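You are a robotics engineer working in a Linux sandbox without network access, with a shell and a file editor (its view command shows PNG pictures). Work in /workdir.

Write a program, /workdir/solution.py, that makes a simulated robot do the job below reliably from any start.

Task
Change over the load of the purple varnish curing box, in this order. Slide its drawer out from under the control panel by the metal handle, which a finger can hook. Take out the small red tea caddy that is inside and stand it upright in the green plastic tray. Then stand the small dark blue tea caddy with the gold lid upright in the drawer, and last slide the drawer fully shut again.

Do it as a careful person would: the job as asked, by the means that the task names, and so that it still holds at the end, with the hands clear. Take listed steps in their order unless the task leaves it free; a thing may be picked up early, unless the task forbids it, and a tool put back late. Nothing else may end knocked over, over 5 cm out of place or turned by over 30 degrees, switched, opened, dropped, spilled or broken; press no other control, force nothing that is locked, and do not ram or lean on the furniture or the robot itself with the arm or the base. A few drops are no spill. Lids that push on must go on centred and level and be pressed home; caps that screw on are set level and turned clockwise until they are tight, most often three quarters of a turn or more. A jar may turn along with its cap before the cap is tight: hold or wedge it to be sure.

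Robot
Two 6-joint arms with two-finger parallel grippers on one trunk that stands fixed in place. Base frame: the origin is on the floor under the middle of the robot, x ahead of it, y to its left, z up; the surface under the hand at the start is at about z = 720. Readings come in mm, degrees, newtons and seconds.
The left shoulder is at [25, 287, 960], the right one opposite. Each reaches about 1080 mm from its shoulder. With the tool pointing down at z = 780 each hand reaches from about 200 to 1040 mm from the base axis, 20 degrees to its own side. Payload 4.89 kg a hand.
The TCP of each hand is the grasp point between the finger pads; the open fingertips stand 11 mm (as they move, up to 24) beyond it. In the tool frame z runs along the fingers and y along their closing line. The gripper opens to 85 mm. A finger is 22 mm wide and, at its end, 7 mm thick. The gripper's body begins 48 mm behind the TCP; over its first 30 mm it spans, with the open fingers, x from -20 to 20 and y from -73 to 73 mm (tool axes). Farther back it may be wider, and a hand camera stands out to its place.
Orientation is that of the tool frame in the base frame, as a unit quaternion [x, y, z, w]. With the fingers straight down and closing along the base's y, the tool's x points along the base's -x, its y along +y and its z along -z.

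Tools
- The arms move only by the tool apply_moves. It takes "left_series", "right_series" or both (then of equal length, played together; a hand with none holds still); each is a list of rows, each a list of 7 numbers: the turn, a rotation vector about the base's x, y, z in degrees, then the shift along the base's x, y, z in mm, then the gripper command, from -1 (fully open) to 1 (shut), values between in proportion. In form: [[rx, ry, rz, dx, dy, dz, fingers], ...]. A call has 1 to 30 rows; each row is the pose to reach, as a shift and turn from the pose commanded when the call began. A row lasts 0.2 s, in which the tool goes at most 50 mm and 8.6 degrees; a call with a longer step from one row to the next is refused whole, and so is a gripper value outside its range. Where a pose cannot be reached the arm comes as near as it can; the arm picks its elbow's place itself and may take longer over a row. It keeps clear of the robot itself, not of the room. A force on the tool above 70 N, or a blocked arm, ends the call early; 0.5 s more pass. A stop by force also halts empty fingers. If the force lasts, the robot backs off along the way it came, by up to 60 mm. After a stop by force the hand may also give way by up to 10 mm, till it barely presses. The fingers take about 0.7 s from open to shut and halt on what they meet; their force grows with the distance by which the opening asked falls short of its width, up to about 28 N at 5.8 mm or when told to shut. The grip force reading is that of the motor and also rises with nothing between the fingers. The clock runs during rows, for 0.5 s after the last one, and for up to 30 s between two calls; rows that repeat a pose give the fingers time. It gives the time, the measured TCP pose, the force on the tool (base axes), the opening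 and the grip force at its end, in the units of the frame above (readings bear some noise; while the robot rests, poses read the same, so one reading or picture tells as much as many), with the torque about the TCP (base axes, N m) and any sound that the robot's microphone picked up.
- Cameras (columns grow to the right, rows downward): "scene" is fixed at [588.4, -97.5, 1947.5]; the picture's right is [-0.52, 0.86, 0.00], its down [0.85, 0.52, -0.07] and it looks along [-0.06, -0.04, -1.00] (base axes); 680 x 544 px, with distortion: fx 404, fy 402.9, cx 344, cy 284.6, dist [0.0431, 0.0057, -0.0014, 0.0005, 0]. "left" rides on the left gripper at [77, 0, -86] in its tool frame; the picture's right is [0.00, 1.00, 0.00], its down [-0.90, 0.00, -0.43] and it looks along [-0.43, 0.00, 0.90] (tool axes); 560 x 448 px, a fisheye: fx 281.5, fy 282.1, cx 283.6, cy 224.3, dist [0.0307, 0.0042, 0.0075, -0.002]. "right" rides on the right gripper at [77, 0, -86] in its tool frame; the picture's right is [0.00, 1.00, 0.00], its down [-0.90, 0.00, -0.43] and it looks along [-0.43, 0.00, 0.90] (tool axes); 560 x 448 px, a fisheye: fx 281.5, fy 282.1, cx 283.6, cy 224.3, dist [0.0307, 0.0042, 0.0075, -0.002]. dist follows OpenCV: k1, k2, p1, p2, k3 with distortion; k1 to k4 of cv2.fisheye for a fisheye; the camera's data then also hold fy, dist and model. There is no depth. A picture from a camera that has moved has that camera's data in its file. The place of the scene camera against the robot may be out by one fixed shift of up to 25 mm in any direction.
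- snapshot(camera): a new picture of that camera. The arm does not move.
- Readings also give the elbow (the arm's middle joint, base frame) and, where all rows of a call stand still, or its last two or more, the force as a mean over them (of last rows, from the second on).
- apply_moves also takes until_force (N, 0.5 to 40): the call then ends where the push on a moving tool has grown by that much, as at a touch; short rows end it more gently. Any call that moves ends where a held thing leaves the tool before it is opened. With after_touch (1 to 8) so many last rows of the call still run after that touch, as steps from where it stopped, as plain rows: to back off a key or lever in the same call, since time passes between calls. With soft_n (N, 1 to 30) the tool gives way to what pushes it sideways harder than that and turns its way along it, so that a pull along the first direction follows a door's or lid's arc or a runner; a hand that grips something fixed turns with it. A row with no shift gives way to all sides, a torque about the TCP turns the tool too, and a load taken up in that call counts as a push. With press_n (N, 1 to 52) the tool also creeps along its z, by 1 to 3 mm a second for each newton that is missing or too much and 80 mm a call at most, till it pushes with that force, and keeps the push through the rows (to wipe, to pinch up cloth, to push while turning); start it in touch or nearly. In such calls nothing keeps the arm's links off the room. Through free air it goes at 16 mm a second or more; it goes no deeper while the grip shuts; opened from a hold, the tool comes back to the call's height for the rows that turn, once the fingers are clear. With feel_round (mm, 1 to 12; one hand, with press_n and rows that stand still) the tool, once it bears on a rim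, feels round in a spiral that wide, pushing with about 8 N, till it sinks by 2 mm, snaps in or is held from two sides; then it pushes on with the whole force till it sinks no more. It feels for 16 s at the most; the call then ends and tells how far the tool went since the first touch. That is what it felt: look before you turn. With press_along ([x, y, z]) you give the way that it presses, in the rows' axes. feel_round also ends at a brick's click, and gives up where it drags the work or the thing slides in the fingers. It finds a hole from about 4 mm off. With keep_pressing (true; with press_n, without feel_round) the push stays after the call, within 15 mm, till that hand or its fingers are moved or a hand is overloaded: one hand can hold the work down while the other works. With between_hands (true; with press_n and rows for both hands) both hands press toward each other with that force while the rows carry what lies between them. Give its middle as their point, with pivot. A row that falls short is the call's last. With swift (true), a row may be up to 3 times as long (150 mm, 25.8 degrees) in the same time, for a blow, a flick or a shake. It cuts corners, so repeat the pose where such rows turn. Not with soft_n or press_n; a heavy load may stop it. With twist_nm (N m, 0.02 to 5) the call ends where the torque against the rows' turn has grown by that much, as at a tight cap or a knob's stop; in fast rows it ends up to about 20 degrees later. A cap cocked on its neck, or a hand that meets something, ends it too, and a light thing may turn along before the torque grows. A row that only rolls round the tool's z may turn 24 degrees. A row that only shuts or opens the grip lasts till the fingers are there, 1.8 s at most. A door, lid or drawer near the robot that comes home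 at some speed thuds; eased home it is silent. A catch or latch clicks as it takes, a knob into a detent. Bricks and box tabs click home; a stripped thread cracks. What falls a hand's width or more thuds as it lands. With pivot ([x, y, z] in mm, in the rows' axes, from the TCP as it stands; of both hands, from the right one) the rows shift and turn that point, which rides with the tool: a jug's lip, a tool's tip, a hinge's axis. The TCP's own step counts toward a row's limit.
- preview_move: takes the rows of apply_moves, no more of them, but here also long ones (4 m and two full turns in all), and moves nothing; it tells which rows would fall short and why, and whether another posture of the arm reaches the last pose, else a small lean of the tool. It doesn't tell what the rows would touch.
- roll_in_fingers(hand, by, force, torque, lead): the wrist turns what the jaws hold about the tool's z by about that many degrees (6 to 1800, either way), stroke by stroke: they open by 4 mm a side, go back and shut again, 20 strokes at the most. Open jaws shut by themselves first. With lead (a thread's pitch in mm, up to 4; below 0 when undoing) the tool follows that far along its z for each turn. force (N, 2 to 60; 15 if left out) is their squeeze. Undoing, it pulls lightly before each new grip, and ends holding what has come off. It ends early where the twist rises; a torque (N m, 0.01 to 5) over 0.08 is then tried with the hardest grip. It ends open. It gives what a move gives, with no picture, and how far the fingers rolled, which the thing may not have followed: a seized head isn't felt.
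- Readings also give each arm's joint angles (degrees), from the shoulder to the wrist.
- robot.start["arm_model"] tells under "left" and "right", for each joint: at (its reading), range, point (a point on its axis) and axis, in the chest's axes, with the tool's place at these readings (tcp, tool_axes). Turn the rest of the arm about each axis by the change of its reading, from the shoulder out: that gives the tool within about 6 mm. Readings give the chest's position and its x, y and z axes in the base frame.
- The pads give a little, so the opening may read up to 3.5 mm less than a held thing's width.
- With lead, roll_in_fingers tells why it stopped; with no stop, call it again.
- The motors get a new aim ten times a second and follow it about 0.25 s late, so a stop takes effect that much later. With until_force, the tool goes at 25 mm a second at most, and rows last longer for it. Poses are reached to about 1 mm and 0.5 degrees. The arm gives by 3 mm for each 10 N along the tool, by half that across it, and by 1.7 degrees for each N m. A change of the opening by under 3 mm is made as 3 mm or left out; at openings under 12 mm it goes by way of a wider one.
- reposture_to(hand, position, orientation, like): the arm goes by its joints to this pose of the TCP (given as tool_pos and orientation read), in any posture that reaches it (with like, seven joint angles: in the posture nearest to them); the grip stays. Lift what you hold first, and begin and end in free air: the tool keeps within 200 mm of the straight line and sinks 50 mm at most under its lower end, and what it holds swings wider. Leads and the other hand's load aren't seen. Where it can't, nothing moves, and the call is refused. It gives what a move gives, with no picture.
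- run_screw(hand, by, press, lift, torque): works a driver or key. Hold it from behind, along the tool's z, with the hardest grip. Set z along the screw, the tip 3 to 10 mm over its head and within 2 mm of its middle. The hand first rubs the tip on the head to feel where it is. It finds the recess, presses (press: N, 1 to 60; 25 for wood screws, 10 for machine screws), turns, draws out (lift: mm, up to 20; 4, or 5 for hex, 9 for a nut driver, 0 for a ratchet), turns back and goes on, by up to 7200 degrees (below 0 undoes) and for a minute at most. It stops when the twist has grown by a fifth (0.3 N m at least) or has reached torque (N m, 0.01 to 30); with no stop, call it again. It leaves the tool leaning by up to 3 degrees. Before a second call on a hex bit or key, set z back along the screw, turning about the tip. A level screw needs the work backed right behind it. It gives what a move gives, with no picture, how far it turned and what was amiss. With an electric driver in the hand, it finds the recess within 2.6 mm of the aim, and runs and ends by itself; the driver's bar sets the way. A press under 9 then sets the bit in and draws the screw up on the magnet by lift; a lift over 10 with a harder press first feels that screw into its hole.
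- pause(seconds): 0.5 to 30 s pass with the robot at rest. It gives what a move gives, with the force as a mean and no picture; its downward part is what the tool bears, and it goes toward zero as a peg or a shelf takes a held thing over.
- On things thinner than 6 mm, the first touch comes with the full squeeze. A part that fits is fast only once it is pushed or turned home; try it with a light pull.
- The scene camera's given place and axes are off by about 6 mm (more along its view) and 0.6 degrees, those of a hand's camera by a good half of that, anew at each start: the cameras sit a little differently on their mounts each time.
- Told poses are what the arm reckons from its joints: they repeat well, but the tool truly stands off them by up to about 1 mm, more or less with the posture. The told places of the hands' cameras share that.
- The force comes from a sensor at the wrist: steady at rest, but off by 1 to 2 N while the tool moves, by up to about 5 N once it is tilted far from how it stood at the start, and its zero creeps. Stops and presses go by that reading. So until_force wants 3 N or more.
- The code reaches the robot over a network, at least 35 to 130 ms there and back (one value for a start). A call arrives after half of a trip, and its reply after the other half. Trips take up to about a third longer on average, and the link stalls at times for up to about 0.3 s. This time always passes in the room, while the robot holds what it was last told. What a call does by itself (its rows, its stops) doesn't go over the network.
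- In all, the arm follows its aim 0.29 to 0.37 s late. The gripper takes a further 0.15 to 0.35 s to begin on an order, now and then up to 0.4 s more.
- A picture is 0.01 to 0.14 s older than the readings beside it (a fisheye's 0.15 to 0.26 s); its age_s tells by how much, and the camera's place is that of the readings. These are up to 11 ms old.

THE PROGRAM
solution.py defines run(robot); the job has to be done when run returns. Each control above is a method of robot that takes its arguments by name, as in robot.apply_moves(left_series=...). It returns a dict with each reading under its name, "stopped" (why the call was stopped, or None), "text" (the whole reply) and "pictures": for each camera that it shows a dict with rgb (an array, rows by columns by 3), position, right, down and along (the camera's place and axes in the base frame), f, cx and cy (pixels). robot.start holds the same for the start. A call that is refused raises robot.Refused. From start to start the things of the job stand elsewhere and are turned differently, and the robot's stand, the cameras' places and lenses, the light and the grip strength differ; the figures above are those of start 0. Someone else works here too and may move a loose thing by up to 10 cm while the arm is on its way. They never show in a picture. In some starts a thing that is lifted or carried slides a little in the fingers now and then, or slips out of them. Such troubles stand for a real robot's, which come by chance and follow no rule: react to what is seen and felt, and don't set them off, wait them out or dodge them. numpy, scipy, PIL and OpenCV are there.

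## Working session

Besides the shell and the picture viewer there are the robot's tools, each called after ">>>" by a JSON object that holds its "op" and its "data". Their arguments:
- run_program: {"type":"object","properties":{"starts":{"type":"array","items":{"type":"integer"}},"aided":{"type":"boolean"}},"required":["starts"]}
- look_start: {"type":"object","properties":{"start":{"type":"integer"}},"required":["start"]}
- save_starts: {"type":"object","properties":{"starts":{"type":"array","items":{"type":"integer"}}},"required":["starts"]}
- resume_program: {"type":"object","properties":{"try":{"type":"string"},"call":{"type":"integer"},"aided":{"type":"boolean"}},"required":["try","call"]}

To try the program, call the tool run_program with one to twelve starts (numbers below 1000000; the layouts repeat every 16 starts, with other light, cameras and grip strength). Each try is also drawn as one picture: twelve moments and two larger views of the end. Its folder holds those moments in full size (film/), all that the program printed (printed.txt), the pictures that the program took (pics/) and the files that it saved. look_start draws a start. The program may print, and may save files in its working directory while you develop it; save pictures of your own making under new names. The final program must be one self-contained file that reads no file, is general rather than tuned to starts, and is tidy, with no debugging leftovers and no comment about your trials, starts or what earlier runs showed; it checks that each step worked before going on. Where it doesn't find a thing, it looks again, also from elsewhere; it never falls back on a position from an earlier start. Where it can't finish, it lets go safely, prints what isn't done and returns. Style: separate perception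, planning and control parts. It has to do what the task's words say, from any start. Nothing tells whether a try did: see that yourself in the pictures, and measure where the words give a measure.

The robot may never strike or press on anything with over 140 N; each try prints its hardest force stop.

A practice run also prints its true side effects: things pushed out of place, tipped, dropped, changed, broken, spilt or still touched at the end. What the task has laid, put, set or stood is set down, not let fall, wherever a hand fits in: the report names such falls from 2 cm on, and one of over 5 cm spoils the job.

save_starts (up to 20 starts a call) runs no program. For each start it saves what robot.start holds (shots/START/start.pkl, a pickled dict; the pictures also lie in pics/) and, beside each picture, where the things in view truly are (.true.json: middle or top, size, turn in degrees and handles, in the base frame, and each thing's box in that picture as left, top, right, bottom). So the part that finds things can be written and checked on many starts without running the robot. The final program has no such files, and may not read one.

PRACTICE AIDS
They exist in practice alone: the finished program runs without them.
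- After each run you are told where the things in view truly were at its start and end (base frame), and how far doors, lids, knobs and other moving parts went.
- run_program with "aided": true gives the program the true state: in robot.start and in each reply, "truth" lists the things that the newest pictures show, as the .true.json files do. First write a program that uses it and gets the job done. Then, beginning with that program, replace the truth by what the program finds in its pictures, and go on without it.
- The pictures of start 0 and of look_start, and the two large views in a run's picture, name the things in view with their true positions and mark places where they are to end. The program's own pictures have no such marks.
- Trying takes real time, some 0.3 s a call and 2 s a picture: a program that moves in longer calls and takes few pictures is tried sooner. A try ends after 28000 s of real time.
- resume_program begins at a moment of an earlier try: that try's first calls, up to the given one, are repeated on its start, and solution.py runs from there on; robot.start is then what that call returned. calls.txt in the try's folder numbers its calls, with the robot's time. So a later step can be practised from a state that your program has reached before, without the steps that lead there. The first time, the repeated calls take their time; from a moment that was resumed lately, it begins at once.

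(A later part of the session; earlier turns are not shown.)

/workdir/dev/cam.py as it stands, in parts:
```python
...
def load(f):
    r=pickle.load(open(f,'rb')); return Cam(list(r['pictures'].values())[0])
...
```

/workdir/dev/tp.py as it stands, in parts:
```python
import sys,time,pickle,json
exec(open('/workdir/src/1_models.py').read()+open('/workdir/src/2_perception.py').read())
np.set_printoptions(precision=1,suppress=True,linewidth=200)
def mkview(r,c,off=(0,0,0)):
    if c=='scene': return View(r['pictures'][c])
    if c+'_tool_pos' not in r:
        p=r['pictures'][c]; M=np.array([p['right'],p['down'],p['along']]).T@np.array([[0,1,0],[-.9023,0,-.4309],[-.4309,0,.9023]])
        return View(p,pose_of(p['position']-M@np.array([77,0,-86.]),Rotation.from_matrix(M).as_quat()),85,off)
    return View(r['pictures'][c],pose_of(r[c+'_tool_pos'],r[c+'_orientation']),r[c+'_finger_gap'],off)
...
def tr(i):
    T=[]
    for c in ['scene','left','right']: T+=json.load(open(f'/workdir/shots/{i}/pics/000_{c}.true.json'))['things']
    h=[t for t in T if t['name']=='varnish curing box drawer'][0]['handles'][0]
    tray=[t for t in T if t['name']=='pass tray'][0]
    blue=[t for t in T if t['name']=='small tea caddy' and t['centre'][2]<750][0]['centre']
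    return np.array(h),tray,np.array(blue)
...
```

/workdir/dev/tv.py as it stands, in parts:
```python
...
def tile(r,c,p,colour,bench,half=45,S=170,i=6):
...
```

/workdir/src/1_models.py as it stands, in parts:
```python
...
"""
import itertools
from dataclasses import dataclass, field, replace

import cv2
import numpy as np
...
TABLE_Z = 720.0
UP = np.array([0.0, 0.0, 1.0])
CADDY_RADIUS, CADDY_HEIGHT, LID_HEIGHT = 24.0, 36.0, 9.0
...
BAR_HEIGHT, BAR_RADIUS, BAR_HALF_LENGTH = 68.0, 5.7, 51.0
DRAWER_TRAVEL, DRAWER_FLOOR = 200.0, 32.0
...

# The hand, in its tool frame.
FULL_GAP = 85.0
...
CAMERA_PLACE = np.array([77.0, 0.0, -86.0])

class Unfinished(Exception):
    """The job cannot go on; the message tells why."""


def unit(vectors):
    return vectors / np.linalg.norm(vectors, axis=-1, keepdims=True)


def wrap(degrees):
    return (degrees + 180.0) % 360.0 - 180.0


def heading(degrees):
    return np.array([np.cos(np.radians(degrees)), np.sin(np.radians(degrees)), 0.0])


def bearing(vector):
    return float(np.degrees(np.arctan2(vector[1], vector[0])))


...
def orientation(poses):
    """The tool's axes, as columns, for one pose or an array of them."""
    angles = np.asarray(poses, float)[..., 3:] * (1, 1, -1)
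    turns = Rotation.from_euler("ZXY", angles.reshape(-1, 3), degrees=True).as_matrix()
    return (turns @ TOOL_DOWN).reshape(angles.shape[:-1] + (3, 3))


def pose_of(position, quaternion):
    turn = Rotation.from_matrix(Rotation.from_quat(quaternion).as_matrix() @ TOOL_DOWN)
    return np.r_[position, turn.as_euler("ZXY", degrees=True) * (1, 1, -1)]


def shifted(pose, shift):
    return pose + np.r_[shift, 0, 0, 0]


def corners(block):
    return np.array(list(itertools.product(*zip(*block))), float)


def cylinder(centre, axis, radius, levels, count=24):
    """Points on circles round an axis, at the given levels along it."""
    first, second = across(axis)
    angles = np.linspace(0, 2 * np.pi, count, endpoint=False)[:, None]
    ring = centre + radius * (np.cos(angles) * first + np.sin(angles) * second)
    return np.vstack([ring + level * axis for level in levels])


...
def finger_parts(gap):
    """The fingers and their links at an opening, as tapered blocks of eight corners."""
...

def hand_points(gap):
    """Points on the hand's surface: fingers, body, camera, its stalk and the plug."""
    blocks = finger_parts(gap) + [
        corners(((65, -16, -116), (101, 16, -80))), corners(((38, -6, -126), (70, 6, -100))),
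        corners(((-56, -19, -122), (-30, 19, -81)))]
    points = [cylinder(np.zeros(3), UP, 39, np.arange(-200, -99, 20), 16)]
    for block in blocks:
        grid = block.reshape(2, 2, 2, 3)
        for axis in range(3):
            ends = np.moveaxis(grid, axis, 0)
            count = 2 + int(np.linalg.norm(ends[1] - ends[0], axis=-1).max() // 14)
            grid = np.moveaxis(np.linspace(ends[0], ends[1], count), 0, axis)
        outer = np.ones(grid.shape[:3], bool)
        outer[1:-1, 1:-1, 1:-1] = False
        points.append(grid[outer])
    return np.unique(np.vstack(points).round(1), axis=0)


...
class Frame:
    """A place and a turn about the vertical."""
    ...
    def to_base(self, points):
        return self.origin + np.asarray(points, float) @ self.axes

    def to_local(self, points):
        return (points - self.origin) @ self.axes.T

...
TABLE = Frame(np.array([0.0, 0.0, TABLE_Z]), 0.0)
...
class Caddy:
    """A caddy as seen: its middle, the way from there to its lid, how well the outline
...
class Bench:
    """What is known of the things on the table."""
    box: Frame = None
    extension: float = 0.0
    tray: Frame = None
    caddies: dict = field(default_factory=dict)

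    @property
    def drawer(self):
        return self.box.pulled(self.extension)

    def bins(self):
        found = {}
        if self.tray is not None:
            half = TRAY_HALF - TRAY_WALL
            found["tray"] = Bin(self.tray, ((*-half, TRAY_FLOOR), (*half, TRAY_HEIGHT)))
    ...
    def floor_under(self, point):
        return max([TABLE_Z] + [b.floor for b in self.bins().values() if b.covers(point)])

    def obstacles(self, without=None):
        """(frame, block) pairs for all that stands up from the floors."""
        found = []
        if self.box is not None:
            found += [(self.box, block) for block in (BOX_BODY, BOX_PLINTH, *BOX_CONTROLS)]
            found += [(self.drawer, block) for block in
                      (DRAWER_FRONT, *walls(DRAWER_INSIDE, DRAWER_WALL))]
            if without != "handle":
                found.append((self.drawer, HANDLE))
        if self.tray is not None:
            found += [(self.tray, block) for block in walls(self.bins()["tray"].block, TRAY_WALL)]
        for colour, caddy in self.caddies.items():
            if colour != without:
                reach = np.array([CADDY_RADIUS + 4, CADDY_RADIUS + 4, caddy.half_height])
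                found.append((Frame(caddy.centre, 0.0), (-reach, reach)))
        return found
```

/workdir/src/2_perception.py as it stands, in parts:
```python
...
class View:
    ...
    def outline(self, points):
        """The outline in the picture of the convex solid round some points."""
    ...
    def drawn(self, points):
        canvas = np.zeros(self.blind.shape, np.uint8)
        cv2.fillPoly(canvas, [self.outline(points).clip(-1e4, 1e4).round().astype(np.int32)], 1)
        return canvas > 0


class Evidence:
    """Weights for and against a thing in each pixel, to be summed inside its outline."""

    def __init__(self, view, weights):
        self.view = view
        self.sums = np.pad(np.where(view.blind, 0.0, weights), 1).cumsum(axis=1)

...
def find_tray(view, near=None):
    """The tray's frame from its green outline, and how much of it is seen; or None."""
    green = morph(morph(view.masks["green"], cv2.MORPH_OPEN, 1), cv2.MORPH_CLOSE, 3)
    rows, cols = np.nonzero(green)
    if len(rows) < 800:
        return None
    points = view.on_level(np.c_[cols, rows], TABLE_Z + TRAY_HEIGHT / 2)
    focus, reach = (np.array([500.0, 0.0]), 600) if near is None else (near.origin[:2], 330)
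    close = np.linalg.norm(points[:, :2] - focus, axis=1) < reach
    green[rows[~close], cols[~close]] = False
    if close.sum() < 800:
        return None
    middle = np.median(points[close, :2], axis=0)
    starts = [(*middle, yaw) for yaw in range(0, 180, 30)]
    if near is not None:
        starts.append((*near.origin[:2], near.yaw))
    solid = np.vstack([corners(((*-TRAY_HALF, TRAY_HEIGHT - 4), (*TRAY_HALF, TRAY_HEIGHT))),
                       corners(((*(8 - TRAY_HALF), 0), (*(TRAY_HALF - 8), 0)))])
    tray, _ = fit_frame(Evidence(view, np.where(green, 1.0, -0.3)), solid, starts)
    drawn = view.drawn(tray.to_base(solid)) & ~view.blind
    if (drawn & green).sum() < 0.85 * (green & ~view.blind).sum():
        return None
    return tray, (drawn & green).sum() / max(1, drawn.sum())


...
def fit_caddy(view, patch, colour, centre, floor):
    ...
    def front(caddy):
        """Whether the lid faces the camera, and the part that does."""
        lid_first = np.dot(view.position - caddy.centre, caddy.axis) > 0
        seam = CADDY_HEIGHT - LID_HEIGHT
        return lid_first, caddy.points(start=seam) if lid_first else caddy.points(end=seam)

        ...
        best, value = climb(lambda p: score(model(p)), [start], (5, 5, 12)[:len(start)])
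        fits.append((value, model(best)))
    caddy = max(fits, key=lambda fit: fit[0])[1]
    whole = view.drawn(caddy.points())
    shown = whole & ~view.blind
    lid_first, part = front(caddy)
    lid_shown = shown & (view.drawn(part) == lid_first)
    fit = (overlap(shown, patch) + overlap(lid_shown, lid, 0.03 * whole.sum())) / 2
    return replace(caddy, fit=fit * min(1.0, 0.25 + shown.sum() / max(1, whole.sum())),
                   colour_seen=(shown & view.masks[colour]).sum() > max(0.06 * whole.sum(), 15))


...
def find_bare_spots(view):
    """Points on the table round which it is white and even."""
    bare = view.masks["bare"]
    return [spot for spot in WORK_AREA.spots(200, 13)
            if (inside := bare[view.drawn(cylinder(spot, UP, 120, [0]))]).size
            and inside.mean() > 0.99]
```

View /workdir/dev/v.png

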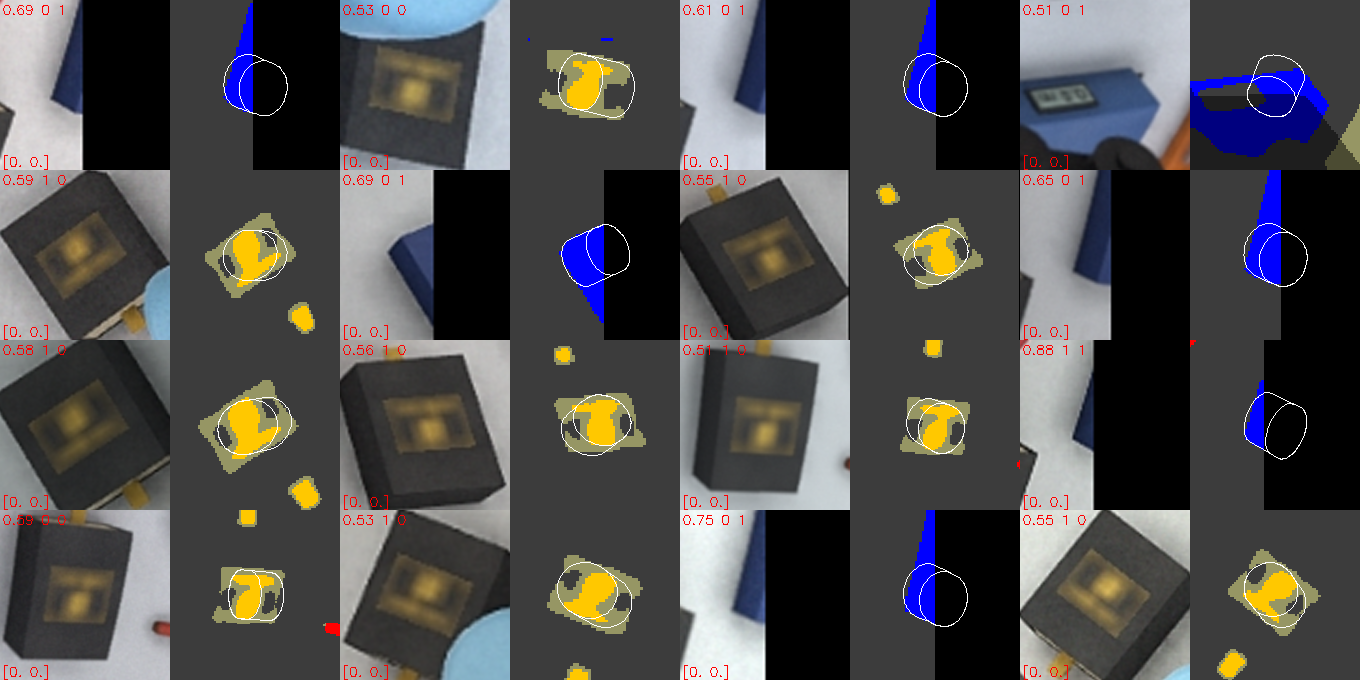

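```bash
cd /workdir && python3 - <<'EOF'
p='src/2_perception.py'; s=open(p).read()
s=s.replace('''        return canvas > 0


class Evidence''','''        return canvas > 0

    def share_shown(self, points):
        """How much of a solid's outline lies in the picture and off its blind parts."""
        area = cv2.contourArea(self.outline(points).astype(np.float32))
        return min(1.0, (self.drawn(points) & ~self.blind).sum() / max(1.0, area))


class Evidence''')
s=s.replace("fit=fit * min(1.0, 0.25 + shown.sum() / max(1, whole.sum())),","fit=fit * min(1.0, 0.2 + view.share_shown(caddy.points())),")
s=s.replace("return tray, (drawn & green).sum() / max(1, drawn.sum())","return tray, (drawn & green).sum() / drawn.sum() * view.share_shown(tray.to_base(solid))")
open(p,'w').write(s)

p='src/1_models.py'; s=open(p).read()
s=s.replace('''class Unfinished(Exception):
    """The job cannot go on; the message tells why."""
''','''class Setback(Exception):
    """A step went wrong and may be tried again."""


class Unfinished(Exception):
    """The job cannot go on."""
''')
s=s.replace('''def corners(block):''','''def backed(pose, distance):
    """A pose drawn back along its own fingers."""
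    return shifted(pose, -distance * orientation(pose)[:, 2])


def corners(block):''')
s=s.replace('''# The hand, in its tool frame.''','''# The robot's trunk, measured from the table's level: plate, mast and the arms' feet.
TRUNK = (((-160, -560, 0), (170, 560, 90)), ((-160, -50, 0), (-50, 50, 1200)),
         ((-40, 320, 0), (160, 520, 320)), ((-40, -520, 0), (160, -320, 320)))
LINK_RADIUS = 62.0

# The hand, in its tool frame.''')
s=s.replace('''    caddies: dict = field(default_factory=dict)
''','''    caddies: dict = field(default_factory=dict)
    bare_spots: list = field(default_factory=list)
''')
s=s.replace("        found = []\n        if self.box is not None:","        found = [(TABLE, block) for block in TRUNK]\n        if self.box is not None:")
s=s.replace("def hand_points(gap):","@lru_cache\ndef hand_points(gap):").replace("from dataclasses import dataclass, field, replace\n","from dataclasses import dataclass, field, replace\nfrom functools import lru_cache\n")
open(p,'w').write(s)
EOF
cat > src/3_planning.py <<'EOF'

# ======================================================================================
# Planning
# ======================================================================================

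HOVER_Z = TABLE_Z + 180.0
PARKING = {"left": np.array([380.0, 560, 1050, 0, 0, 0]),
           "right": np.array([380.0, -560, 1050, 0, 0, 0])}
YAWS = np.arange(-240.0, 241.0, 15.0)
PITCHES = np.arange(-63.0, 46.0, 9.0)
OPENING_COSTS = {80.0: 0.0, 64.0: 2.0}
GRIP_DEPTH = 13.0       # a held caddy's middle lies this far beyond the TCP
BAR_DEPTH = 5.0         # and the held handle bar this far
BAR_OPENING = 30.0
LEAST_ROOM, AMPLE_ROOM = 5.0, 25.0


class Chain:
    """The joints of one arm; it works on many postures at once."""

    def __init__(self, start, side):
        model, chest = start["arm_model"][side], np.array(start["chest axes"])
        moving = np.linalg.norm(model["axis"], axis=1) > 0.5
        self.points = start["chest position"] + np.array(model["point"])[moving] @ chest
        self.axes = unit(np.array(model["axis"])[moving] @ chest)
        self.home = np.array(model["at"])[moving]
        self.home_pose = pose_of(start[f"{side}_tool_pos"], start[f"{side}_orientation"])
        low, high = np.array(model["range"])[moving].T
        margins = np.array([10, 10, 16, 10, 10, 6])
        self.low, self.high = low + margins, high - margins
        self.low[4], self.high[4] = 20.0, 160.0     # the wrist never passes through straight

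    def forward(self, joints):
        """The TCP, the tool's axes, and a point and the direction of each joint's axis."""
        turn, shift = np.tile(np.eye(3), (len(joints), 1, 1)), np.zeros((len(joints), 3))
        points, axes = [], []
        for point, axis, angles in zip(self.points, self.axes, (joints - self.home).T):
            points.append(turn @ point + shift)
            axes.append(turn @ axis)
            turn = turn @ Rotation.from_rotvec(np.outer(angles, axis), degrees=True).as_matrix()
            shift = points[-1] - turn @ point
        return (turn @ self.home_pose[:3] + shift, turn @ orientation(self.home_pose),
                np.stack(points, axis=1), np.stack(axes, axis=1))

    def solve(self, poses):
        """Which poses the arm reaches in its present kind of posture, and for each
        points along its forearm and wrist. A pose's yaw counts its full turns."""
        out, home = poses[:, :2] - self.points[0, :2], self.home_pose[:3] - self.points[0]
        swing = wrap(np.degrees(np.arctan2(out[:, 1], out[:, 0])) - bearing(home))
        joints = np.tile(self.home, (len(poses), 1))
        joints[:, 0] += swing * self.axes[0, 2]
        joints[:, 5] += (poses[:, 3] - self.home_pose[3] - swing) * self.axes[5, 2]
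        goals = orientation(poses)
        for _ in range(20):
            joints[:, :5] = joints[:, :5].clip(self.low[:5], self.high[:5])
            tcp, tool, points, axes = self.forward(joints)
            twist = Rotation.from_matrix(goals @ tool.transpose(0, 2, 1)).as_rotvec()
            error = np.c_[poses[:, :3] - tcp, 300 * twist]
            effect = np.concatenate([np.cross(axes, tcp[:, None] - points), 300 * axes], axis=2)
            step = np.linalg.solve(effect @ effect.transpose(0, 2, 1) + 100 * np.eye(6),
                                   effect @ error[:, :, None])[:, :, 0]
            joints += np.degrees(step).clip(-20, 20)
        reached = ((np.linalg.norm(error, axis=1) < 1.0)
                   & (joints[:, 5] > self.low[5]) & (joints[:, 5] < self.high[5]))
        nodes = [(points[:, 2] + points[:, 3]) / 2, points[:, 3], points[:, 4],
                 tcp - 242 * tool[:, :, 2]]
        links = [np.linspace(a, b, 3, axis=1) for a, b in zip(nodes, nodes[1:])]
        return reached, np.concatenate(links, axis=1)


def distance_to(obstacles, points):
    """For each set of points (sets, points, 3) the least distance to any obstacle,
    negative inside one. Beyond 100 mm it is not told apart."""
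    least = np.full(len(points), 100.0)
    middles = points.mean(axis=1)
    spread = np.linalg.norm(points - middles[:, None], axis=2).max(initial=0.0)

    def signed(frame, block, where):
        local = frame.to_local(where)
        excess = np.maximum(block[0] - local, local - block[1])
        outside = np.maximum(excess, 0.0)
        length = np.sqrt(np.einsum("...i,...i", outside, outside))
        depth = np.maximum(np.maximum(excess[..., 0], excess[..., 1]), excess[..., 2])
        return length + np.minimum(depth, 0.0)

    for frame, block in obstacles:
        near = signed(frame, block, middles) - spread < least
        least[near] = np.minimum(least[near], signed(frame, block, points[near]).min(axis=1))
    return least


def hover(poses):
    raised = np.array(poses, float)
    raised[..., 2] = HOVER_Z
    return raised


def camera_places(poses):
    return poses[:, :3] + orientation(poses) @ CAMERA_PLACE


def grips(centres, yaws, pitches):
    """All poses that hold a caddy with its middle at one of the centres."""
    poses = np.array([(*centre, yaw, 0.0, pitch)
                      for centre in centres for yaw in yaws for pitch in pitches]).reshape(-1, 6)
    poses[:, :3] -= GRIP_DEPTH * orientation(poses)[:, :, 2]
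    return poses


def bar_grip(drawer, hold):
    """The pose that pinches the handle bar; hold is (yaw against the box, lean)."""
    bar = drawer.to_base((0, 0, BAR_HEIGHT))
    return backed(np.r_[bar, drawer.yaw + hold[0], hold[1], 0.0], BAR_DEPTH)


def bar_look(drawer, hold):
    """A pose from which the bar is seen against the drawer's front."""
    return np.r_[drawer.to_base((-130, 0, BAR_HEIGHT + 80)), bar_grip(drawer, hold)[3:]]


@dataclass(frozen=True)
class Move:
    """One carry of a caddy. The goal is the name of a bin, or "table" on a detour; the
    height is that of the caddy's middle over the floor there."""
    side: str
    pick: np.ndarray
    opening: float
    goal: str
    height: float
    place: np.ndarray
    release: float


class Planner:
    """Chooses among poses by reach, by room round the hand and by a few preferences."""

    def __init__(self, start, bench):
        self.chains = {side: Chain(start, side) for side in PARKING}
        self.bench = bench

    def room(self, side, poses, hand, without=None):
        """The distance of hand and arm from the obstacles; -inf for poses out of reach."""
        reached, links = self.chains[side].solve(poses)
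        obstacles = self.bench.obstacles(without)
        points = poses[reached, None, :3] + hand @ orientation(poses[reached]).transpose(0, 2, 1)
        over_table = links[reached, :, 2].min(axis=1) - TABLE_Z - 20
        room = np.full(len(poses), -np.inf)
        room[reached] = np.minimum(
            distance_to(obstacles, points),
            np.minimum(distance_to(obstacles, links[reached]), over_table) - LINK_RADIUS)
        return room

    def sight_costs(self, poses, target, without):
        """A cost for obstacles near the camera's line of sight to a point."""
        line = np.linspace(camera_places(poses), np.tile(target, (len(poses), 1)), 30, axis=1)
        room = distance_to(self.bench.obstacles(without), line[:, :-3])
        return (np.maximum(0.0, 30 - room) / 15) ** 2 + 10 * (room < 5)

    def grip_costs(self, side, poses, opening, floor, colour):
        """The cost of going straight down to each pose and moving the fingers there."""
        hand = np.vstack([hand_points(opening), *finger_parts(2 * CADDY_RADIUS)])
        lowest = poses[:, 2] + (orientation(poses)[:, 2] @ hand.T).min(axis=1)
        fit = (lowest > floor + 3) & self.chains[side].solve(hover(poses))[0]
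        room = np.full(len(poses), -np.inf)
        room[fit] = self.room(side, poses[fit], hand, colour)
        costs = (np.maximum(0.0, AMPLE_ROOM - room) / 7) ** 2 + (poses[:, 5] / 25) ** 2
        return np.where(room > LEAST_ROOM, costs + OPENING_COSTS[opening], np.inf)

    @staticmethod
    def travel_costs(now, poses):
        return (np.linalg.norm(poses[:, :2] - now[:2], axis=1) / 800
                + np.abs(poses[:, 3:] - now[3:]).sum(axis=1) / 120)

    def handle_hold(self):
        """The arm and the hold with the most room over the drawer's whole travel."""
        def merit(choice):
            side, hold = choice
            rooms = []
            for extension in (0.0, DRAWER_TRAVEL):
                planner = copy(self)
                planner.bench = replace(self.bench, extension=extension)
                grip = bar_grip(planner.bench.drawer, hold)
                look = bar_look(planner.bench.drawer, hold)
                rooms += [*planner.room(side, np.array([backed(grip, 15), backed(grip, 60)]),
                                        hand_points(BAR_OPENING), "handle"),
                          *planner.room(side, look[None], hand_points(FULL_GAP))]
                if not self.chains[side].solve(shifted(grip, (10, 0, 0))[None])[0][0]:
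                    return -np.inf
            return min(12.0, *rooms)

        choices = [(side, (-90.0 * sense, lean * sense))
                   for lean in (45, 40, 35) for side in self.chains for sense in (1, -1)]
        best = max(choices, key=merit)
        if merit(best) < 0:
            raise Unfinished("neither arm has room to work the drawer's handle")
        return best

    def looks(self, target, now, distance):
        """Up to two (side, pose) that see a point aslant, from different directions."""
        poses = np.array([(0, 0, 0, yaw, 0, pitch) for yaw in YAWS[::2] for pitch in (5, 20, 35)])
        rays = np.array([np.sin(0.55) * heading(yaw) - np.cos(0.55) * UP for yaw in poses[:, 3]])
        poses[:, :3] = target - distance * rays - camera_places(poses)
        ranked = []
        for side in self.chains:
            room = self.room(side, poses, hand_points(FULL_GAP))
            costs = (self.sight_costs(poses, target + 20 * UP, "caddies")
                     + self.travel_costs(now[side], poses) + np.abs(poses[:, 5] - 20) / 15)
            ranked += [(costs[i], side, poses[i]) for i in np.flatnonzero(room > AMPLE_ROOM)]
        ranked.sort(key=lambda look: look[0])
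        others = [look for look in ranked if abs(wrap(look[2][3] - ranked[0][2][3])) > 80]
        return [(side, pose) for _, side, pose in ranked[:1] + others[:1]]

    def picks(self, colour, now, shunned):
        """(cost, side, pose, opening) of all ways to take a caddy, the cheapest first."""
        caddy = self.bench.caddies[colour]
        yaws = YAWS
        if caddy.lying:
            yaws = bearing(caddy.axis) + np.array([-360, -180, 0, 180, 360])
        poses = grips([caddy.centre], yaws, PITCHES)
        extra = self.sight_costs(hover(poses), caddy.centre + caddy.half_height * UP, colour)
        for yaw in shunned:
            extra += 6 * (np.abs(wrap(2 * (poses[:, 3] - yaw))) < 60)
        found = []
        for side, opening in itertools.product(self.chains, OPENING_COSTS):
            costs = (self.grip_costs(side, poses, opening, caddy.centre[2] - caddy.half_height, colour)
                     + self.travel_costs(now[side], poses) + extra)
            found += [(costs[i], side, poses[i], opening) for i in np.flatnonzero(costs < np.inf)]
        return sorted(found, key=lambda pick: pick[0])

    def placing(self, colour, side, start, pitch, goal, height):
        """(cost, pose, opening) of the best way to set a caddy down; inf if there is none."""
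        if goal == "table":
            spots = np.reshape(self.bench.bare_spots, (-1, 3))
            spots = spots[[self.bench.floor_under(spot) == TABLE_Z for spot in spots]]
            off_aim = np.linalg.norm(spots - (650, 0, TABLE_Z), axis=1) / 300
        else:
            compartment = self.bench.bins()[goal]
            spots = compartment.spots(CADDY_RADIUS + 22, 5)
            off_aim = (np.linalg.norm(spots - compartment.middle, axis=1) / 50) ** 2
        best = (np.inf, None, None)
        for i in np.argsort(off_aim):
            body = cylinder(spots[i] + height * UP, UP, CADDY_RADIUS + 6, [0])
            if off_aim[i] > best[0] or distance_to(self.bench.obstacles(colour), body[None])[0] < 10:
                continue
            poses = grips([spots[i] + height * UP], YAWS, [pitch])
            for opening in OPENING_COSTS:
                costs = (self.grip_costs(side, poses, opening, spots[i][2], colour)
                         + np.abs(poses[:, 3] - start[3]) / 120 + off_aim[i])
                if costs.min() < best[0]:
                    best = (costs.min(), poses[np.argmin(costs)], opening)
        return best

    def move(self, colour, goal, now, shunned):
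        """The carry that stands a caddy in its goal, or else one that brings that nearer.
        Pitching the hand by a right angle on the way turns the caddy by as much."""
        caddy = self.bench.caddies[colour]
        standing, lying = CADDY_HEIGHT / 2, CADDY_RADIUS
        picks = self.picks(colour, now, shunned)

        def righting(pose):
            return [0] if caddy.upright else [90 * round(heading(pose[3]) @ caddy.axis)]

        if caddy.upright or caddy.lying:
            stages = [(goal, standing, righting), ("table", standing, righting)]
        else:
            stages = [("table", lying, lambda pose: [90, -90])]
        stages.append(("table", caddy.half_height, lambda pose: [0]))
        for stage, height, turns in stages:
            best, least, known = None, np.inf, {}
            for cost, side, pick, opening in picks:
                for pitch in pick[5] + np.array(turns(pick)):
                    if cost >= least or not PITCHES[0] <= pitch <= PITCHES[-1]:
                        continue
                    if (side, pitch) not in known:
                        known[side, pitch] = self.placing(colour, side, pick, pitch, stage, height)
                    more, place, release = known[side, pitch]
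                    if cost + more < least:
                        best = Move(side, pick, opening, stage, height, place, release)
                        least = cost + more
            if best is not None:
                return best
        raise Setback(f"there is no clear way to take the {colour} caddy")

    def route(self, side, start, goal, gap, load=None):
        """Poses to pass on the way to a goal; straight if that is clear."""
        hand = hand_points(round(gap))
        if load is not None:
            hand = np.vstack([hand, cylinder(GRIP_DEPTH * UP, UP, 28, (-28, 0, 28), 8)])
        routes = [[goal]]
        for shift in ((-80, 0, 0), (0, 0, 110), (-80, 0, 110), (-170, 0, 0), (-170, 0, 110)):
            middle = shifted((start + goal) / 2, shift)
            routes += [[middle, goal], [shifted(start, shift), shifted(goal, shift), goal],
                       [np.r_[middle[:3], start[3:]], np.r_[middle[:3], goal[3:]], goal]]
        hub = np.array([560.0, PARKING[side][1] / 2, 1020.0])
        routes.append([np.r_[hub, start[3:]], np.r_[hub, goal[3:]], goal])
        ends = self.room(side, np.array([start, goal]), hand, load)
        enough = min([20.0, *(ends[ends > 0] - 2)])
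        rooms = []
        for route in routes:
            legs = [np.linspace(a, b, 25)[1:] for a, b in zip([start] + route, route)]
            rooms.append(self.room(side, np.vstack(legs), hand, load).min())
            if rooms[-1] >= enough:
                return route
        if max(rooms) < 0:
            raise Setback(f"there is no clear way for the {side} arm")
        return routes[np.argmax(rooms)]

EOF
python3 - <<'EOF'
p='/workdir/src/1_models.py'; s=open(p).read()
s=s.replace("import itertools\n","import itertools\nfrom copy import copy\n")
s=s.replace("            if colour != without:","            if without not in (colour, \"caddies\"):")
s=s.replace('''        """(frame, block) pairs for all that stands up from the floors."""''','''        """(frame, block) pairs for all that stands up from the floors, but for the
        "handle", the caddy of one colour or all "caddies"."""''')
open(p,'w').write(s)
EOF
cat > dev/tplan.py <<'EOF'
exec(open('/workdir/dev/tp.py').read().split("if __name__")[0]); exec(open('/workdir/src/3_planning.py').read())
def bench_of(i):
    h,tray,blue=tr(i)
    return Bench(Frame(np.r_[h[:2],720.],0.),0.,Frame(np.r_[tray['top'][:2],720.],tray['yaw'])),blue
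if __name__=='__main__':
  rng=np.random.default_rng(0)
  for i in [int(a) for a in sys.argv[1:]] or range(16):
    s=pickle.load(open(f'/workdir/shots/{i}/start.pkl','rb')); B,blue=bench_of(i); B.bare_spots=find_bare_spots(mkview(s,'scene'))
    P=Planner(s,B); t0=time.time(); side,hold=P.handle_hold(); t1=time.time()
    print(i,B.box.origin[:2],side,hold,'%.1fs'%(t1-t0),len(P.route(side,PARKING[side],bar_look(B.drawer,hold),85)))
    B.extension=197.; now=dict(PARKING); now[side]=bar_look(B.drawer,hold)
    t0=time.time(); lk=P.looks(B.bins()['drawer'].middle,now,300); print('   look',lk,'%.1fs'%(time.time()-t0))
    for u,v in [(81,rng.uniform(-75,75)),(194,rng.uniform(-75,75))]:
        B.caddies={'red':Caddy(B.drawer.to_base((u,v,50)),UP)}
        t0=time.time(); m=P.move('red','tray',now,[]); t1=time.time()
        print('   red',u,round(v),m.side,m.pick,m.opening,m.goal,m.place,m.release,P.room(m.side,np.array([m.pick,m.place]),hand_points(m.opening),'red'),'%.1fs'%(t1-t0),len(P.route(m.side,now[m.side],hover(m.pick),80)),len(P.route(m.side,hover(m.pick),hover(m.place),47,'red')))
    B.caddies={'blue':Caddy(blue,UP)}
    t0=time.time(); m=P.move('blue','drawer',PARKING,[]); t1=time.time()
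    print('   blue',m.side,m.pick,m.opening,m.goal,m.place,m.release,P.room(m.side,np.array([m.pick,m.place]),hand_points(m.opening),'blue'),'%.1fs'%(t1-t0),len(P.route(m.side,PARKING[m.side],hover(m.pick),80)),len(P.route(m.side,hover(m.pick),hover(m.place),47,'blue')))
EOF
python3 dev/tplan.py 0 1 2 11
```

```text
0 [989.  50.] left (-90.0, 45) 0.2s 1
   look [('left', array([915.5,  97.7, 953.3, -60. ,   0. ,  20. ])), ('right', array([895.3,  22.5, 953.3,  30. ,   0. ,  20. ]))] 0.0s
   red 81 21 left [ 873.    70.5  783.  -180.     0.     0. ] 80.0 tray [ 328.   11.  755. -180.    0.    0.] 80.0 [11.6 38. ] 0.3s 1 1
   red 194 -35 left [ 978.4   15.5  780.5 -180.     0.   -36. ] 80.0 tray [ 349.3    9.1  752.5 -150.     0.   -36. ] 80.0 [13.  24.1] 1.3s 1 1
   blue right [ 946.  -352.   750.8    0.     0.     9. ] 80.0 drawer [890.    1.  782.8   0.    0.    9. ] 80.0 [38.  21.7] 3.2s 1 1
1 [989.  50.] left (-90.0, 45) 0.3s 1
   look [('left', array([915.5,  97.7, 953.3, -60. ,   0. ,  20. ])), ('right', array([895.3,  22.5, 953.3,  30. ,   0. ,  20. ]))] 0.0sTraceback (most recent call last):
  File "/workdir/dev/tplan.py", line 15, in <module>
    t0=time.time(); m=P.move('red','tray',now,[]); t1=time.time()
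                      ~~~~~~^^^^^^^^^^^^^^^^^^^^^
  File "<string>", line 282, in move
Setback: there is no clear way to take the red caddy
```

```bash
cd /workdir && cat > dev/t5.py <<'EOF'
exec(open('/workdir/dev/tplan.py').read().split("if __name__=='__main__':\n  rng")[0])
s=pickle.load(open('/workdir/shots/1/start.pkl','rb')); B,blue=bench_of(1); B.extension=197.; P=Planner(s,B)
for u in (81,90,110,150,194,210):
  row=[]
  for v in (-110,-75,-40,0,40,75,110):
    B.caddies={'red':Caddy(B.drawer.to_base((u,v,50)),UP)}
    pk=P.picks('red',PARKING,[])
    row.append('%3d %s'%(len(pk),'%s %4d %3d %d %4.1f'%(pk[0][1][0],pk[0][2][3],pk[0][2][5],pk[0][3],pk[0][0]) if pk else ' '*18))
  print(u,' | '.join(row))
EOF
python3 dev/t5.py
```

```text
81   0                    |   0                    |   0                    |   4 l    0   0 80  5.7 |   4 l    0   0 80  5.7 |   2 l    0   0 64 12.1 |   0                   
90   0                    |   2 r    0   9 64 12.0 |   8 l    0   9 80  5.4 |   4 l    0   9 80  5.3 |   8 l    0   0 80  1.6 |   3 l    0   0 64 11.2 |   0                   
110   0                    |   2 r    0   9 64 11.2 |  24 l    0  18 80  2.8 |  30 l    0   9 80  1.8 |  25 l    0   9 80  1.7 |   9 l  -30   0 64 10.7 |   0                   
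150   4 l  -75  45 80 10.6 |  23 l  -60  27 80  6.0 |  44 l  135 -18 80  3.0 |  48 l  135 -18 80  3.0 |  42 l  135 -18 80  2.9 |  34 l -135 -18 80  3.7 |   0                   
194   0                    |   5 l  150 -36 80 10.2 |  20 l -180 -36 80  7.9 |  18 l -180 -36 80  7.8 |  14 l -180 -36 80  7.8 |   9 l   30  27 80  8.4 |   0                   
210   0                    |   0                    |   0                    |   0                    |   2 l    0  27 80  7.6 |   0                    |   0                   
```

```bash
cd /workdir && cat > dev/t6.py <<'EOF'
exec(open('/workdir/dev/tplan.py').read().split("if __name__=='__main__':\n  rng")[0])
for i in range(16):
    T=[]
    for c in ['scene','left','right']: T+=json.load(open(f'/workdir/shots/{i}/pics/000_{c}.true.json'))['things']
    h,tray,blue=tr(i)
    red=[np.array(t['centre'])-h for t in T if t['name']=='small tea caddy' and t['centre'][2]>750]
    print(i,h,red[:1],blue,tray['top'],tray['yaw'],[t['now'] for t in T if 'now' in t][:1])
EOF
python3 dev/t6.py
```

```text
0 [989.  50. 788.] [] [ 948. -352.  738.] [328.0, 11.0, 724.0] -86.0 [0.0]
1 [989.  50. 788.] [] [ 657. -482.  738.] [390.0, 49.0, 724.0] 70.0 [0.0]
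2 [939.  50. 788.] [array([ 82., -67., -18.])] [ 763. -404.  738.] [390.0, 17.0, 724.0] 96.0 [0.0]
3 [939.   0. 788.] [array([ 81., -43., -18.])] [ 727. -352.  738.] [303.0, -77.0, 724.0] 92.0 [0.0]
4 [989.  50. 788.] [] [ 524. -375.  738.] [345.0, 91.0, 724.0] 81.0 [0.0]
5 [939.  50. 788.] [] [ 800. -622.  738.] [412.0, 60.0, 724.0] 110.0 [0.0]
6 [939.  50. 788.] [array([194., -72., -18.])] [ 803. -496.  738.] [363.0, 105.0, 724.0] -112.0 [0.0]
7 [889.   0. 788.] [array([170., -52., -18.])] [ 614. -530.  738.] [308.0, -71.0, 724.0] -83.0 [0.0]
8 [989.   0. 788.] [] [ 660. -444.  738.] [335.0, 22.0, 724.0] -99.0 [0.0]
9 [989.  50. 788.] [array([109., -61., -18.])] [ 768. -319.  738.] [392.0, -26.0, 724.0] 159.0 [0.0]
10 [989.  50. 788.] [array([139.,  75., -18.])] [ 646. -394.  738.] [450.0, 12.0, 724.0] -144.0 [0.0]
11 [989.  50. 788.] [] [ 834. -495.  738.] [501.0, 56.0, 724.0] -86.0 [0.0]
12 [939.  50. 788.] [] [ 931. -577.  738.] [383.0, 47.0, 724.0] 8.0 [0.0]
13 [989.  50. 788.] [array([127.,  53., -18.])] [ 687. -344.  738.] [366.0, 116.0, 724.0] -156.0 [0.0]
14 [939.  50. 788.] [] [1008. -504.  738.] [410.0, 106.0, 724.0] -157.0 [0.0]
15 [939.   0. 788.] [] [ 607. -365.  738.] [392.0, 43.0, 724.0] -151.0 [0.0]
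```

```bash
cd /workdir && cat > dev/t7.py <<'EOF'
exec(open('/workdir/dev/tplan.py').read().split("if __name__=='__main__':\n  rng")[0])
s=pickle.load(open('/workdir/shots/1/start.pkl','rb')); B,blue=bench_of(1); B.extension=197.; P=Planner(s,B)
c=B.drawer.to_base((210,0,50))
for side in ('left','right'):
  for yaw,pi in [(-180,-27),(-180,-36),(-180,-45),(180,-45),(-180,-54),(0,27),(0,36),(0,45),(-30,45),(30,45)]:
    p=grips([c],[yaw],[pi]); 
    pts=p[:,None,:3]+hand_points(80.)@orientation(p).transpose(0,2,1)
    print(side,yaw,pi,P.chains[side].solve(p)[0],P.chains[side].solve(hover(p))[0],P.room(side,p,hand_points(80.),'red'),[round(float(distance_to([o],pts)[0])) for o in B.obstacles()[4:14]])
EOF
python3 dev/t7.py
```

```text
left -180 -27 [ True] [False] [-9.8] [-10, 49, -6, 31, 59, 61, 72, 73, 73, 88]
left -180 -36 [ True] [ True] [-3.] [11, 50, -3, 37, 39, 42, 73, 73, 73, 71]
left -180 -45 [ True] [ True] [-0.1] [31, 50, 17, 41, 26, 22, 75, 73, 73, 50]
left 180 -45 [False] [False] [-inf] [31, 50, 17, 41, 26, 22, 75, 73, 73, 50]
left -180 -54 [False] [False] [-inf] [32, 49, 18, 42, 7, 13, 76, 73, 73, 33]
left 0 27 [ True] [False] [13.9] [28, 49, 14, 31, 14, 16, 72, 73, 73, 43]
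left 0 36 [ True] [ True] [-1.5] [29, 50, 15, 37, 3, -2, 73, 73, 73, 26]
left 0 45 [ True] [ True] [-1.6] [31, 50, 17, 41, -2, 1, 75, 73, 73, 11]
left -30 45 [ True] [ True] [-6.] [8, 34, -6, 17, 12, 7, 52, 93, 42, 29]
left 30 45 [False] [False] [-inf] [8, 34, -6, 58, 12, 7, 52, 42, 93, 29]
right -180 -27 [False] [False] [-inf] [-10, 49, -6, 31, 59, 61, 72, 73, 73, 88]
right -180 -36 [False] [False] [-inf] [11, 50, -3, 37, 39, 42, 73, 73, 73, 71]
right -180 -45 [False] [False] [-inf] [31, 50, 17, 41, 26, 22, 75, 73, 73, 50]
right 180 -45 [False] [False] [-inf] [31, 50, 17, 41, 26, 22, 75, 73, 73, 50]
right -180 -54 [False] [False] [-inf] [32, 49, 18, 42, 7, 13, 76, 73, 73, 33]
right 0 27 [False] [False] [-inf] [28, 49, 14, 31, 14, 16, 72, 73, 73, 43]
right 0 36 [False] [False] [-inf] [29, 50, 15, 37, 3, -2, 73, 73, 73, 26]
right 0 45 [False] [False] [-inf] [31, 50, 17, 41, -2, 1, 75, 73, 73, 11]
right -30 45 [False] [False] [-inf] [8, 34, -6, 17, 12, 7, 52, 93, 42, 29]
right 30 45 [ True] [ True] [-6.] [8, 34, -6, 58, 12, 7, 52, 42, 93, 29]
```

```bash
cd /workdir && cat >> dev/t7.py <<'EOF'
p=grips([c],[-180],[-45]); r,l=P.chains['left'].solve(p); print(p,l,[round(float(distance_to([o],l)[0])) for o in B.obstacles()])
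print(P.room('left',p,hand_points(80.),'red'))
EOF
python3 dev/t7.py | tail -12
```

```text
right -30 45 [False] [False] [-inf] [8, 34, -6, 17, 12, 7, 52, 93, 42, 29]
right 30 45 [ True] [ True] [-6.] [8, 34, -6, 58, 12, 7, 52, 42, 93, 29]
[[ 992.8   50.   779.2 -180.     0.   -45. ]] [[[621.5 243.3 969.3]
  [705.3 218.  925.3]
  [789.2 192.7 881.2]
  [789.2 192.7 881.2]
  [770.8 131.9 881.2]
  [752.5  71.1 881.2]
  [752.5  71.1 881.2]
  [787.1  60.5 915.8]
  [821.7  50.  950.3]]] [100, 100, 100, 100, 100, 100, 100, 100, 62, 80, 100, 100, 84, 93, 100, 100, 100, 100]
[-0.1]
```

```bash
cd /workdir && python3 - <<'EOF'
p='src/3_planning.py'; s=open(p).read()
s=s.replace('''        nodes = [(points[:, 2] + points[:, 3]) / 2, points[:, 3], points[:, 4],
                 tcp - 242 * tool[:, :, 2]]
        links = [np.linspace(a, b, 3, axis=1) for a, b in zip(nodes, nodes[1:])]
        return''','''        nodes = [(points[:, 2] + points[:, 3]) / 2, points[:, 3], points[:, 4],
                 tcp - 242 * tool[:, :, 2], tcp - 170 * tool[:, :, 2]]
        links = [np.linspace(a + 25 * unit(a - b), b, 4, axis=1) for a, b in zip(nodes, nodes[1:])]
        return''')
s=s.replace("margins = np.array([10, 10, 16, 10, 10, 6])","margins = np.array([10, 10, 13, 10, 10, 6])")
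s=s.replace("PITCHES = np.arange(-63.0, 46.0, 9.0)","PITCHES = np.arange(-63.0, 46.0, 4.5)")
s=s.replace("{80.0: 0.0, 64.0: 2.0}","{80.0: 0.0, 66.0: 1.5, 57.0: 4.5}")
s=s.replace("LEAST_ROOM, AMPLE_ROOM = 5.0, 25.0","LEAST_ROOM, AMPLE_ROOM = 2.0, 25.0")
s=s.replace("        yaws = YAWS\n","        yaws = YAWS + self.bench.box.yaw\n")
a=s.index("    def grip_costs"); b=s.index("    @staticmethod")
s=s[:a]+'''    def grip_costs(self, side, poses, floor, colour):
        """The cost of going straight down to each pose and moving the fingers there,
        and the opening that goes with it."""
        shut = np.vstack(finger_parts(2 * CADDY_RADIUS))
        usable = self.chains[side].solve(hover(poses))[0]
        costs, openings = np.full(len(poses), np.inf), np.zeros(len(poses))
        for opening, price in OPENING_COSTS.items():
            hand = np.vstack([hand_points(opening), shut])
            usable &= poses[:, 2] + (orientation(poses)[:, 2] @ hand.T).min(axis=1) > floor + 3
            room = np.full(len(poses), -np.inf)
            room[usable] = self.room(side, poses[usable], hand, colour)
            cost = price + (np.maximum(0.0, AMPLE_ROOM - room) / 7) ** 2 + tilt_cost(poses[:, 5])
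            better = (room > LEAST_ROOM) & (cost < costs)
            costs[better], openings[better] = cost[better], opening
            usable &= (room > -15) & (room < AMPLE_ROOM)
        return costs, openings

'''+s[b:]
s=s.replace('''def camera_places(poses):''','''def tilt_cost(pitch):
    return (pitch / 25) ** 2


def camera_places(poses):''')
s=s.replace('''        for side, opening in itertools.product(self.chains, OPENING_COSTS):
            costs = (self.grip_costs(side, poses, opening, caddy.centre[2] - caddy.half_height, colour)
                     + self.travel_costs(now[side], poses) + extra)
            found += [(costs[i], side, poses[i], opening) for i in np.flatnonzero(costs < np.inf)]
''','''        for side in self.chains:
            costs, openings = self.grip_costs(side, poses, caddy.centre[2] - caddy.half_height, colour)
            costs += self.travel_costs(now[side], poses) + extra
            found += [(costs[i], side, poses[i], openings[i]) for i in np.flatnonzero(costs < np.inf)]
''')
s=s.replace('''            if off_aim[i] > best[0] or distance_to(self.bench.obstacles(colour), body[None])[0] < 10:
                continue
            poses = grips([spots[i] + height * UP], YAWS, [pitch])
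            for opening in OPENING_COSTS:
                costs = (self.grip_costs(side, poses, opening, spots[i][2], colour)
                         + np.abs(poses[:, 3] - start[3]) / 120 + off_aim[i])
                if costs.min() < best[0]:
                    best = (costs.min(), poses[np.argmin(costs)], opening)
''','''            if off_aim[i] + tilt_cost(pitch) > min(best[0], budget):
                break
            if distance_to(self.bench.obstacles(colour), body[None])[0] < 10:
                continue
            poses = grips(spots[i] + height * UP, YAWS + self.bench.box.yaw, [pitch])
            costs, openings = self.grip_costs(side, poses, spots[i][2], colour)
            costs += np.abs(poses[:, 3] - start[3]) / 120 + off_aim[i]
            if costs.min() < best[0]:
                best = (costs.min(), poses[np.argmin(costs)], openings[np.argmin(costs)])
''')
s=s.replace("def placing(self, colour, side, start, pitch, goal, height):","def placing(self, colour, side, start, pitch, goal, height, budget=np.inf):")
s=s.replace("known[side, pitch] = self.placing(colour, side, pick, pitch, stage, height)","known[side, pitch] = self.placing(colour, side, pick, pitch, stage, height,\n                                                          least - cost)")
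s=s.replace('''def grips(centres, yaws, pitches):
    """All poses that hold a caddy with its middle at one of the centres."""
    poses = np.array([(*centre, yaw, 0.0, pitch)
                      for centre in centres for yaw in yaws for pitch in pitches]).reshape(-1, 6)
''','''def grips(centre, yaws, pitches):
    """Poses that hold a caddy with its middle at a point."""
    poses = np.array([(*centre, yaw, 0.0, pitch) for yaw in yaws for pitch in pitches])
''')
s=s.replace("grips([caddy.centre], yaws, PITCHES)","grips(caddy.centre, yaws, PITCHES)")
open(p,'w').write(s)
p='src/1_models.py'; s=open(p).read()
s=s.replace("LINK_RADIUS = 62.0","LINK_RADIUS = 46.0")
open(p,'w').write(s)
EOF
cat > dev/t5.py <<'EOF'
exec(open('/workdir/dev/tplan.py').read().split("if __name__=='__main__':\n  rng")[0])
for i in (1,8,7):
 s=pickle.load(open(f'/workdir/shots/{i}/start.pkl','rb')); B,blue=bench_of(i); B.extension=200.; P=Planner(s,B); print(B.box.origin)
 for u in (78,90,120,160,200):
  row=[]; t0=time.time()
  for v in (-82,-45,0,45,82):
    B.caddies={'red':Caddy(B.drawer.to_base((u,v,50)),UP)}
    try:
        m=P.move('red','tray',PARKING,[])
        row.append('%s %4d %3d o%d r%2d %s'%(m.side[0],m.pick[3],m.pick[5],m.opening,P.room(m.side,m.pick[None],hand_points(m.opening),'red')[0],m.goal[:2]))
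    except Setback: row.append(' '*21)
  print('%3d'%u,' | '.join(row),'%.1fs'%((time.time()-t0)/5))
EOF
python3 dev/t5.py
```

```text
[989.  50. 720.]
 78                       | l -180  -4 o80 r 4 tr | l -180   0 o80 r 8 tr | l    0  -4 o80 r12 tr |                       0.6s
 90                       | l    0   4 o80 r16 tr | l    0   0 o80 r20 tr | l    0   0 o80 r20 tr |                       0.6s
120 r  -30  13 o66 r 3 tr | l -165 -13 o80 r15 tr | l    0   9 o80 r18 tr | l    0   4 o80 r23 tr | l   45   4 o66 r 6 tr 0.5s
160 l  120 -27 o80 r18 tr | l  135 -22 o80 r24 tr | l  135 -22 o80 r24 tr | l  -45  13 o80 r15 tr | l -135 -27 o80 r16 tr 0.4s
200 l  -30  31 o80 r 5 tr | l -180 -40 o80 r20 tr | l -180 -40 o80 r20 tr | l    0  22 o80 r14 tr | l   30  27 o66 r 6 tr 0.4s
[989.   0. 720.]
 78                       | r  180   0 o80 r 8 tr | l -180  -4 o80 r 4 tr | l -180   0 o80 r 8 tr |                       0.6s
 90                       | r    0   4 o80 r16 tr | l    0   9 o80 r11 tr | l    0   4 o80 r16 tr |                       0.5s
120 r  -45   9 o66 r 3 tr | r    0   9 o80 r18 tr | l -165 -13 o80 r15 tr | l    0   9 o80 r18 tr | l   45   9 o66 r 3 tr 0.5s
160 r  135 -31 o80 r16 tr | r -135 -18 o80 r18 tr | l  135 -22 o80 r24 tr | l  135 -18 o80 r18 tr | l -135 -31 o80 r16 tr 0.3s
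200 r  150 -36 o80 r 5 tr | l -180 -40 o80 r20 tr | l -180 -40 o80 r20 tr | l -180 -40 o80 r20 tr | l -150 -40 o80 r 6 tr 0.3s
[889.   0. 720.]
 78 r   15 -18 o57 r 2 tr | r    0  -9 o80 r13 tr | l    0  -9 o80 r13 tr | l    0  -9 o80 r13 tr | l  -15 -18 o57 r 2 tr 0.8s
 90 r   30 -18 o66 r 2 tr | r    0  -4 o80 r24 tr | l    0  -4 o80 r24 tr | l    0  -4 o80 r24 tr | l  -30 -18 o66 r 2 tr 0.9s
120 r   45 -13 o66 r12 tr | r    0   0 o80 r28 tr | l    0   0 o80 r30 tr | l    0   0 o80 r27 tr | l  -45 -13 o66 r12 tr 0.8s
160 r  -60  13 o66 r18 tr | r    0   4 o80 r21 tr | l    0   4 o80 r21 tr | l    0   4 o80 r21 tr | l   60  13 o66 r18 tr 0.8s
200 r  -30  27 o66 r 6 tr | r    0  18 o80 r12 tr | l    0  18 o80 r12 tr | l    0  18 o80 r12 tr | l   30  27 o66 r 6 tr 0.9s
```

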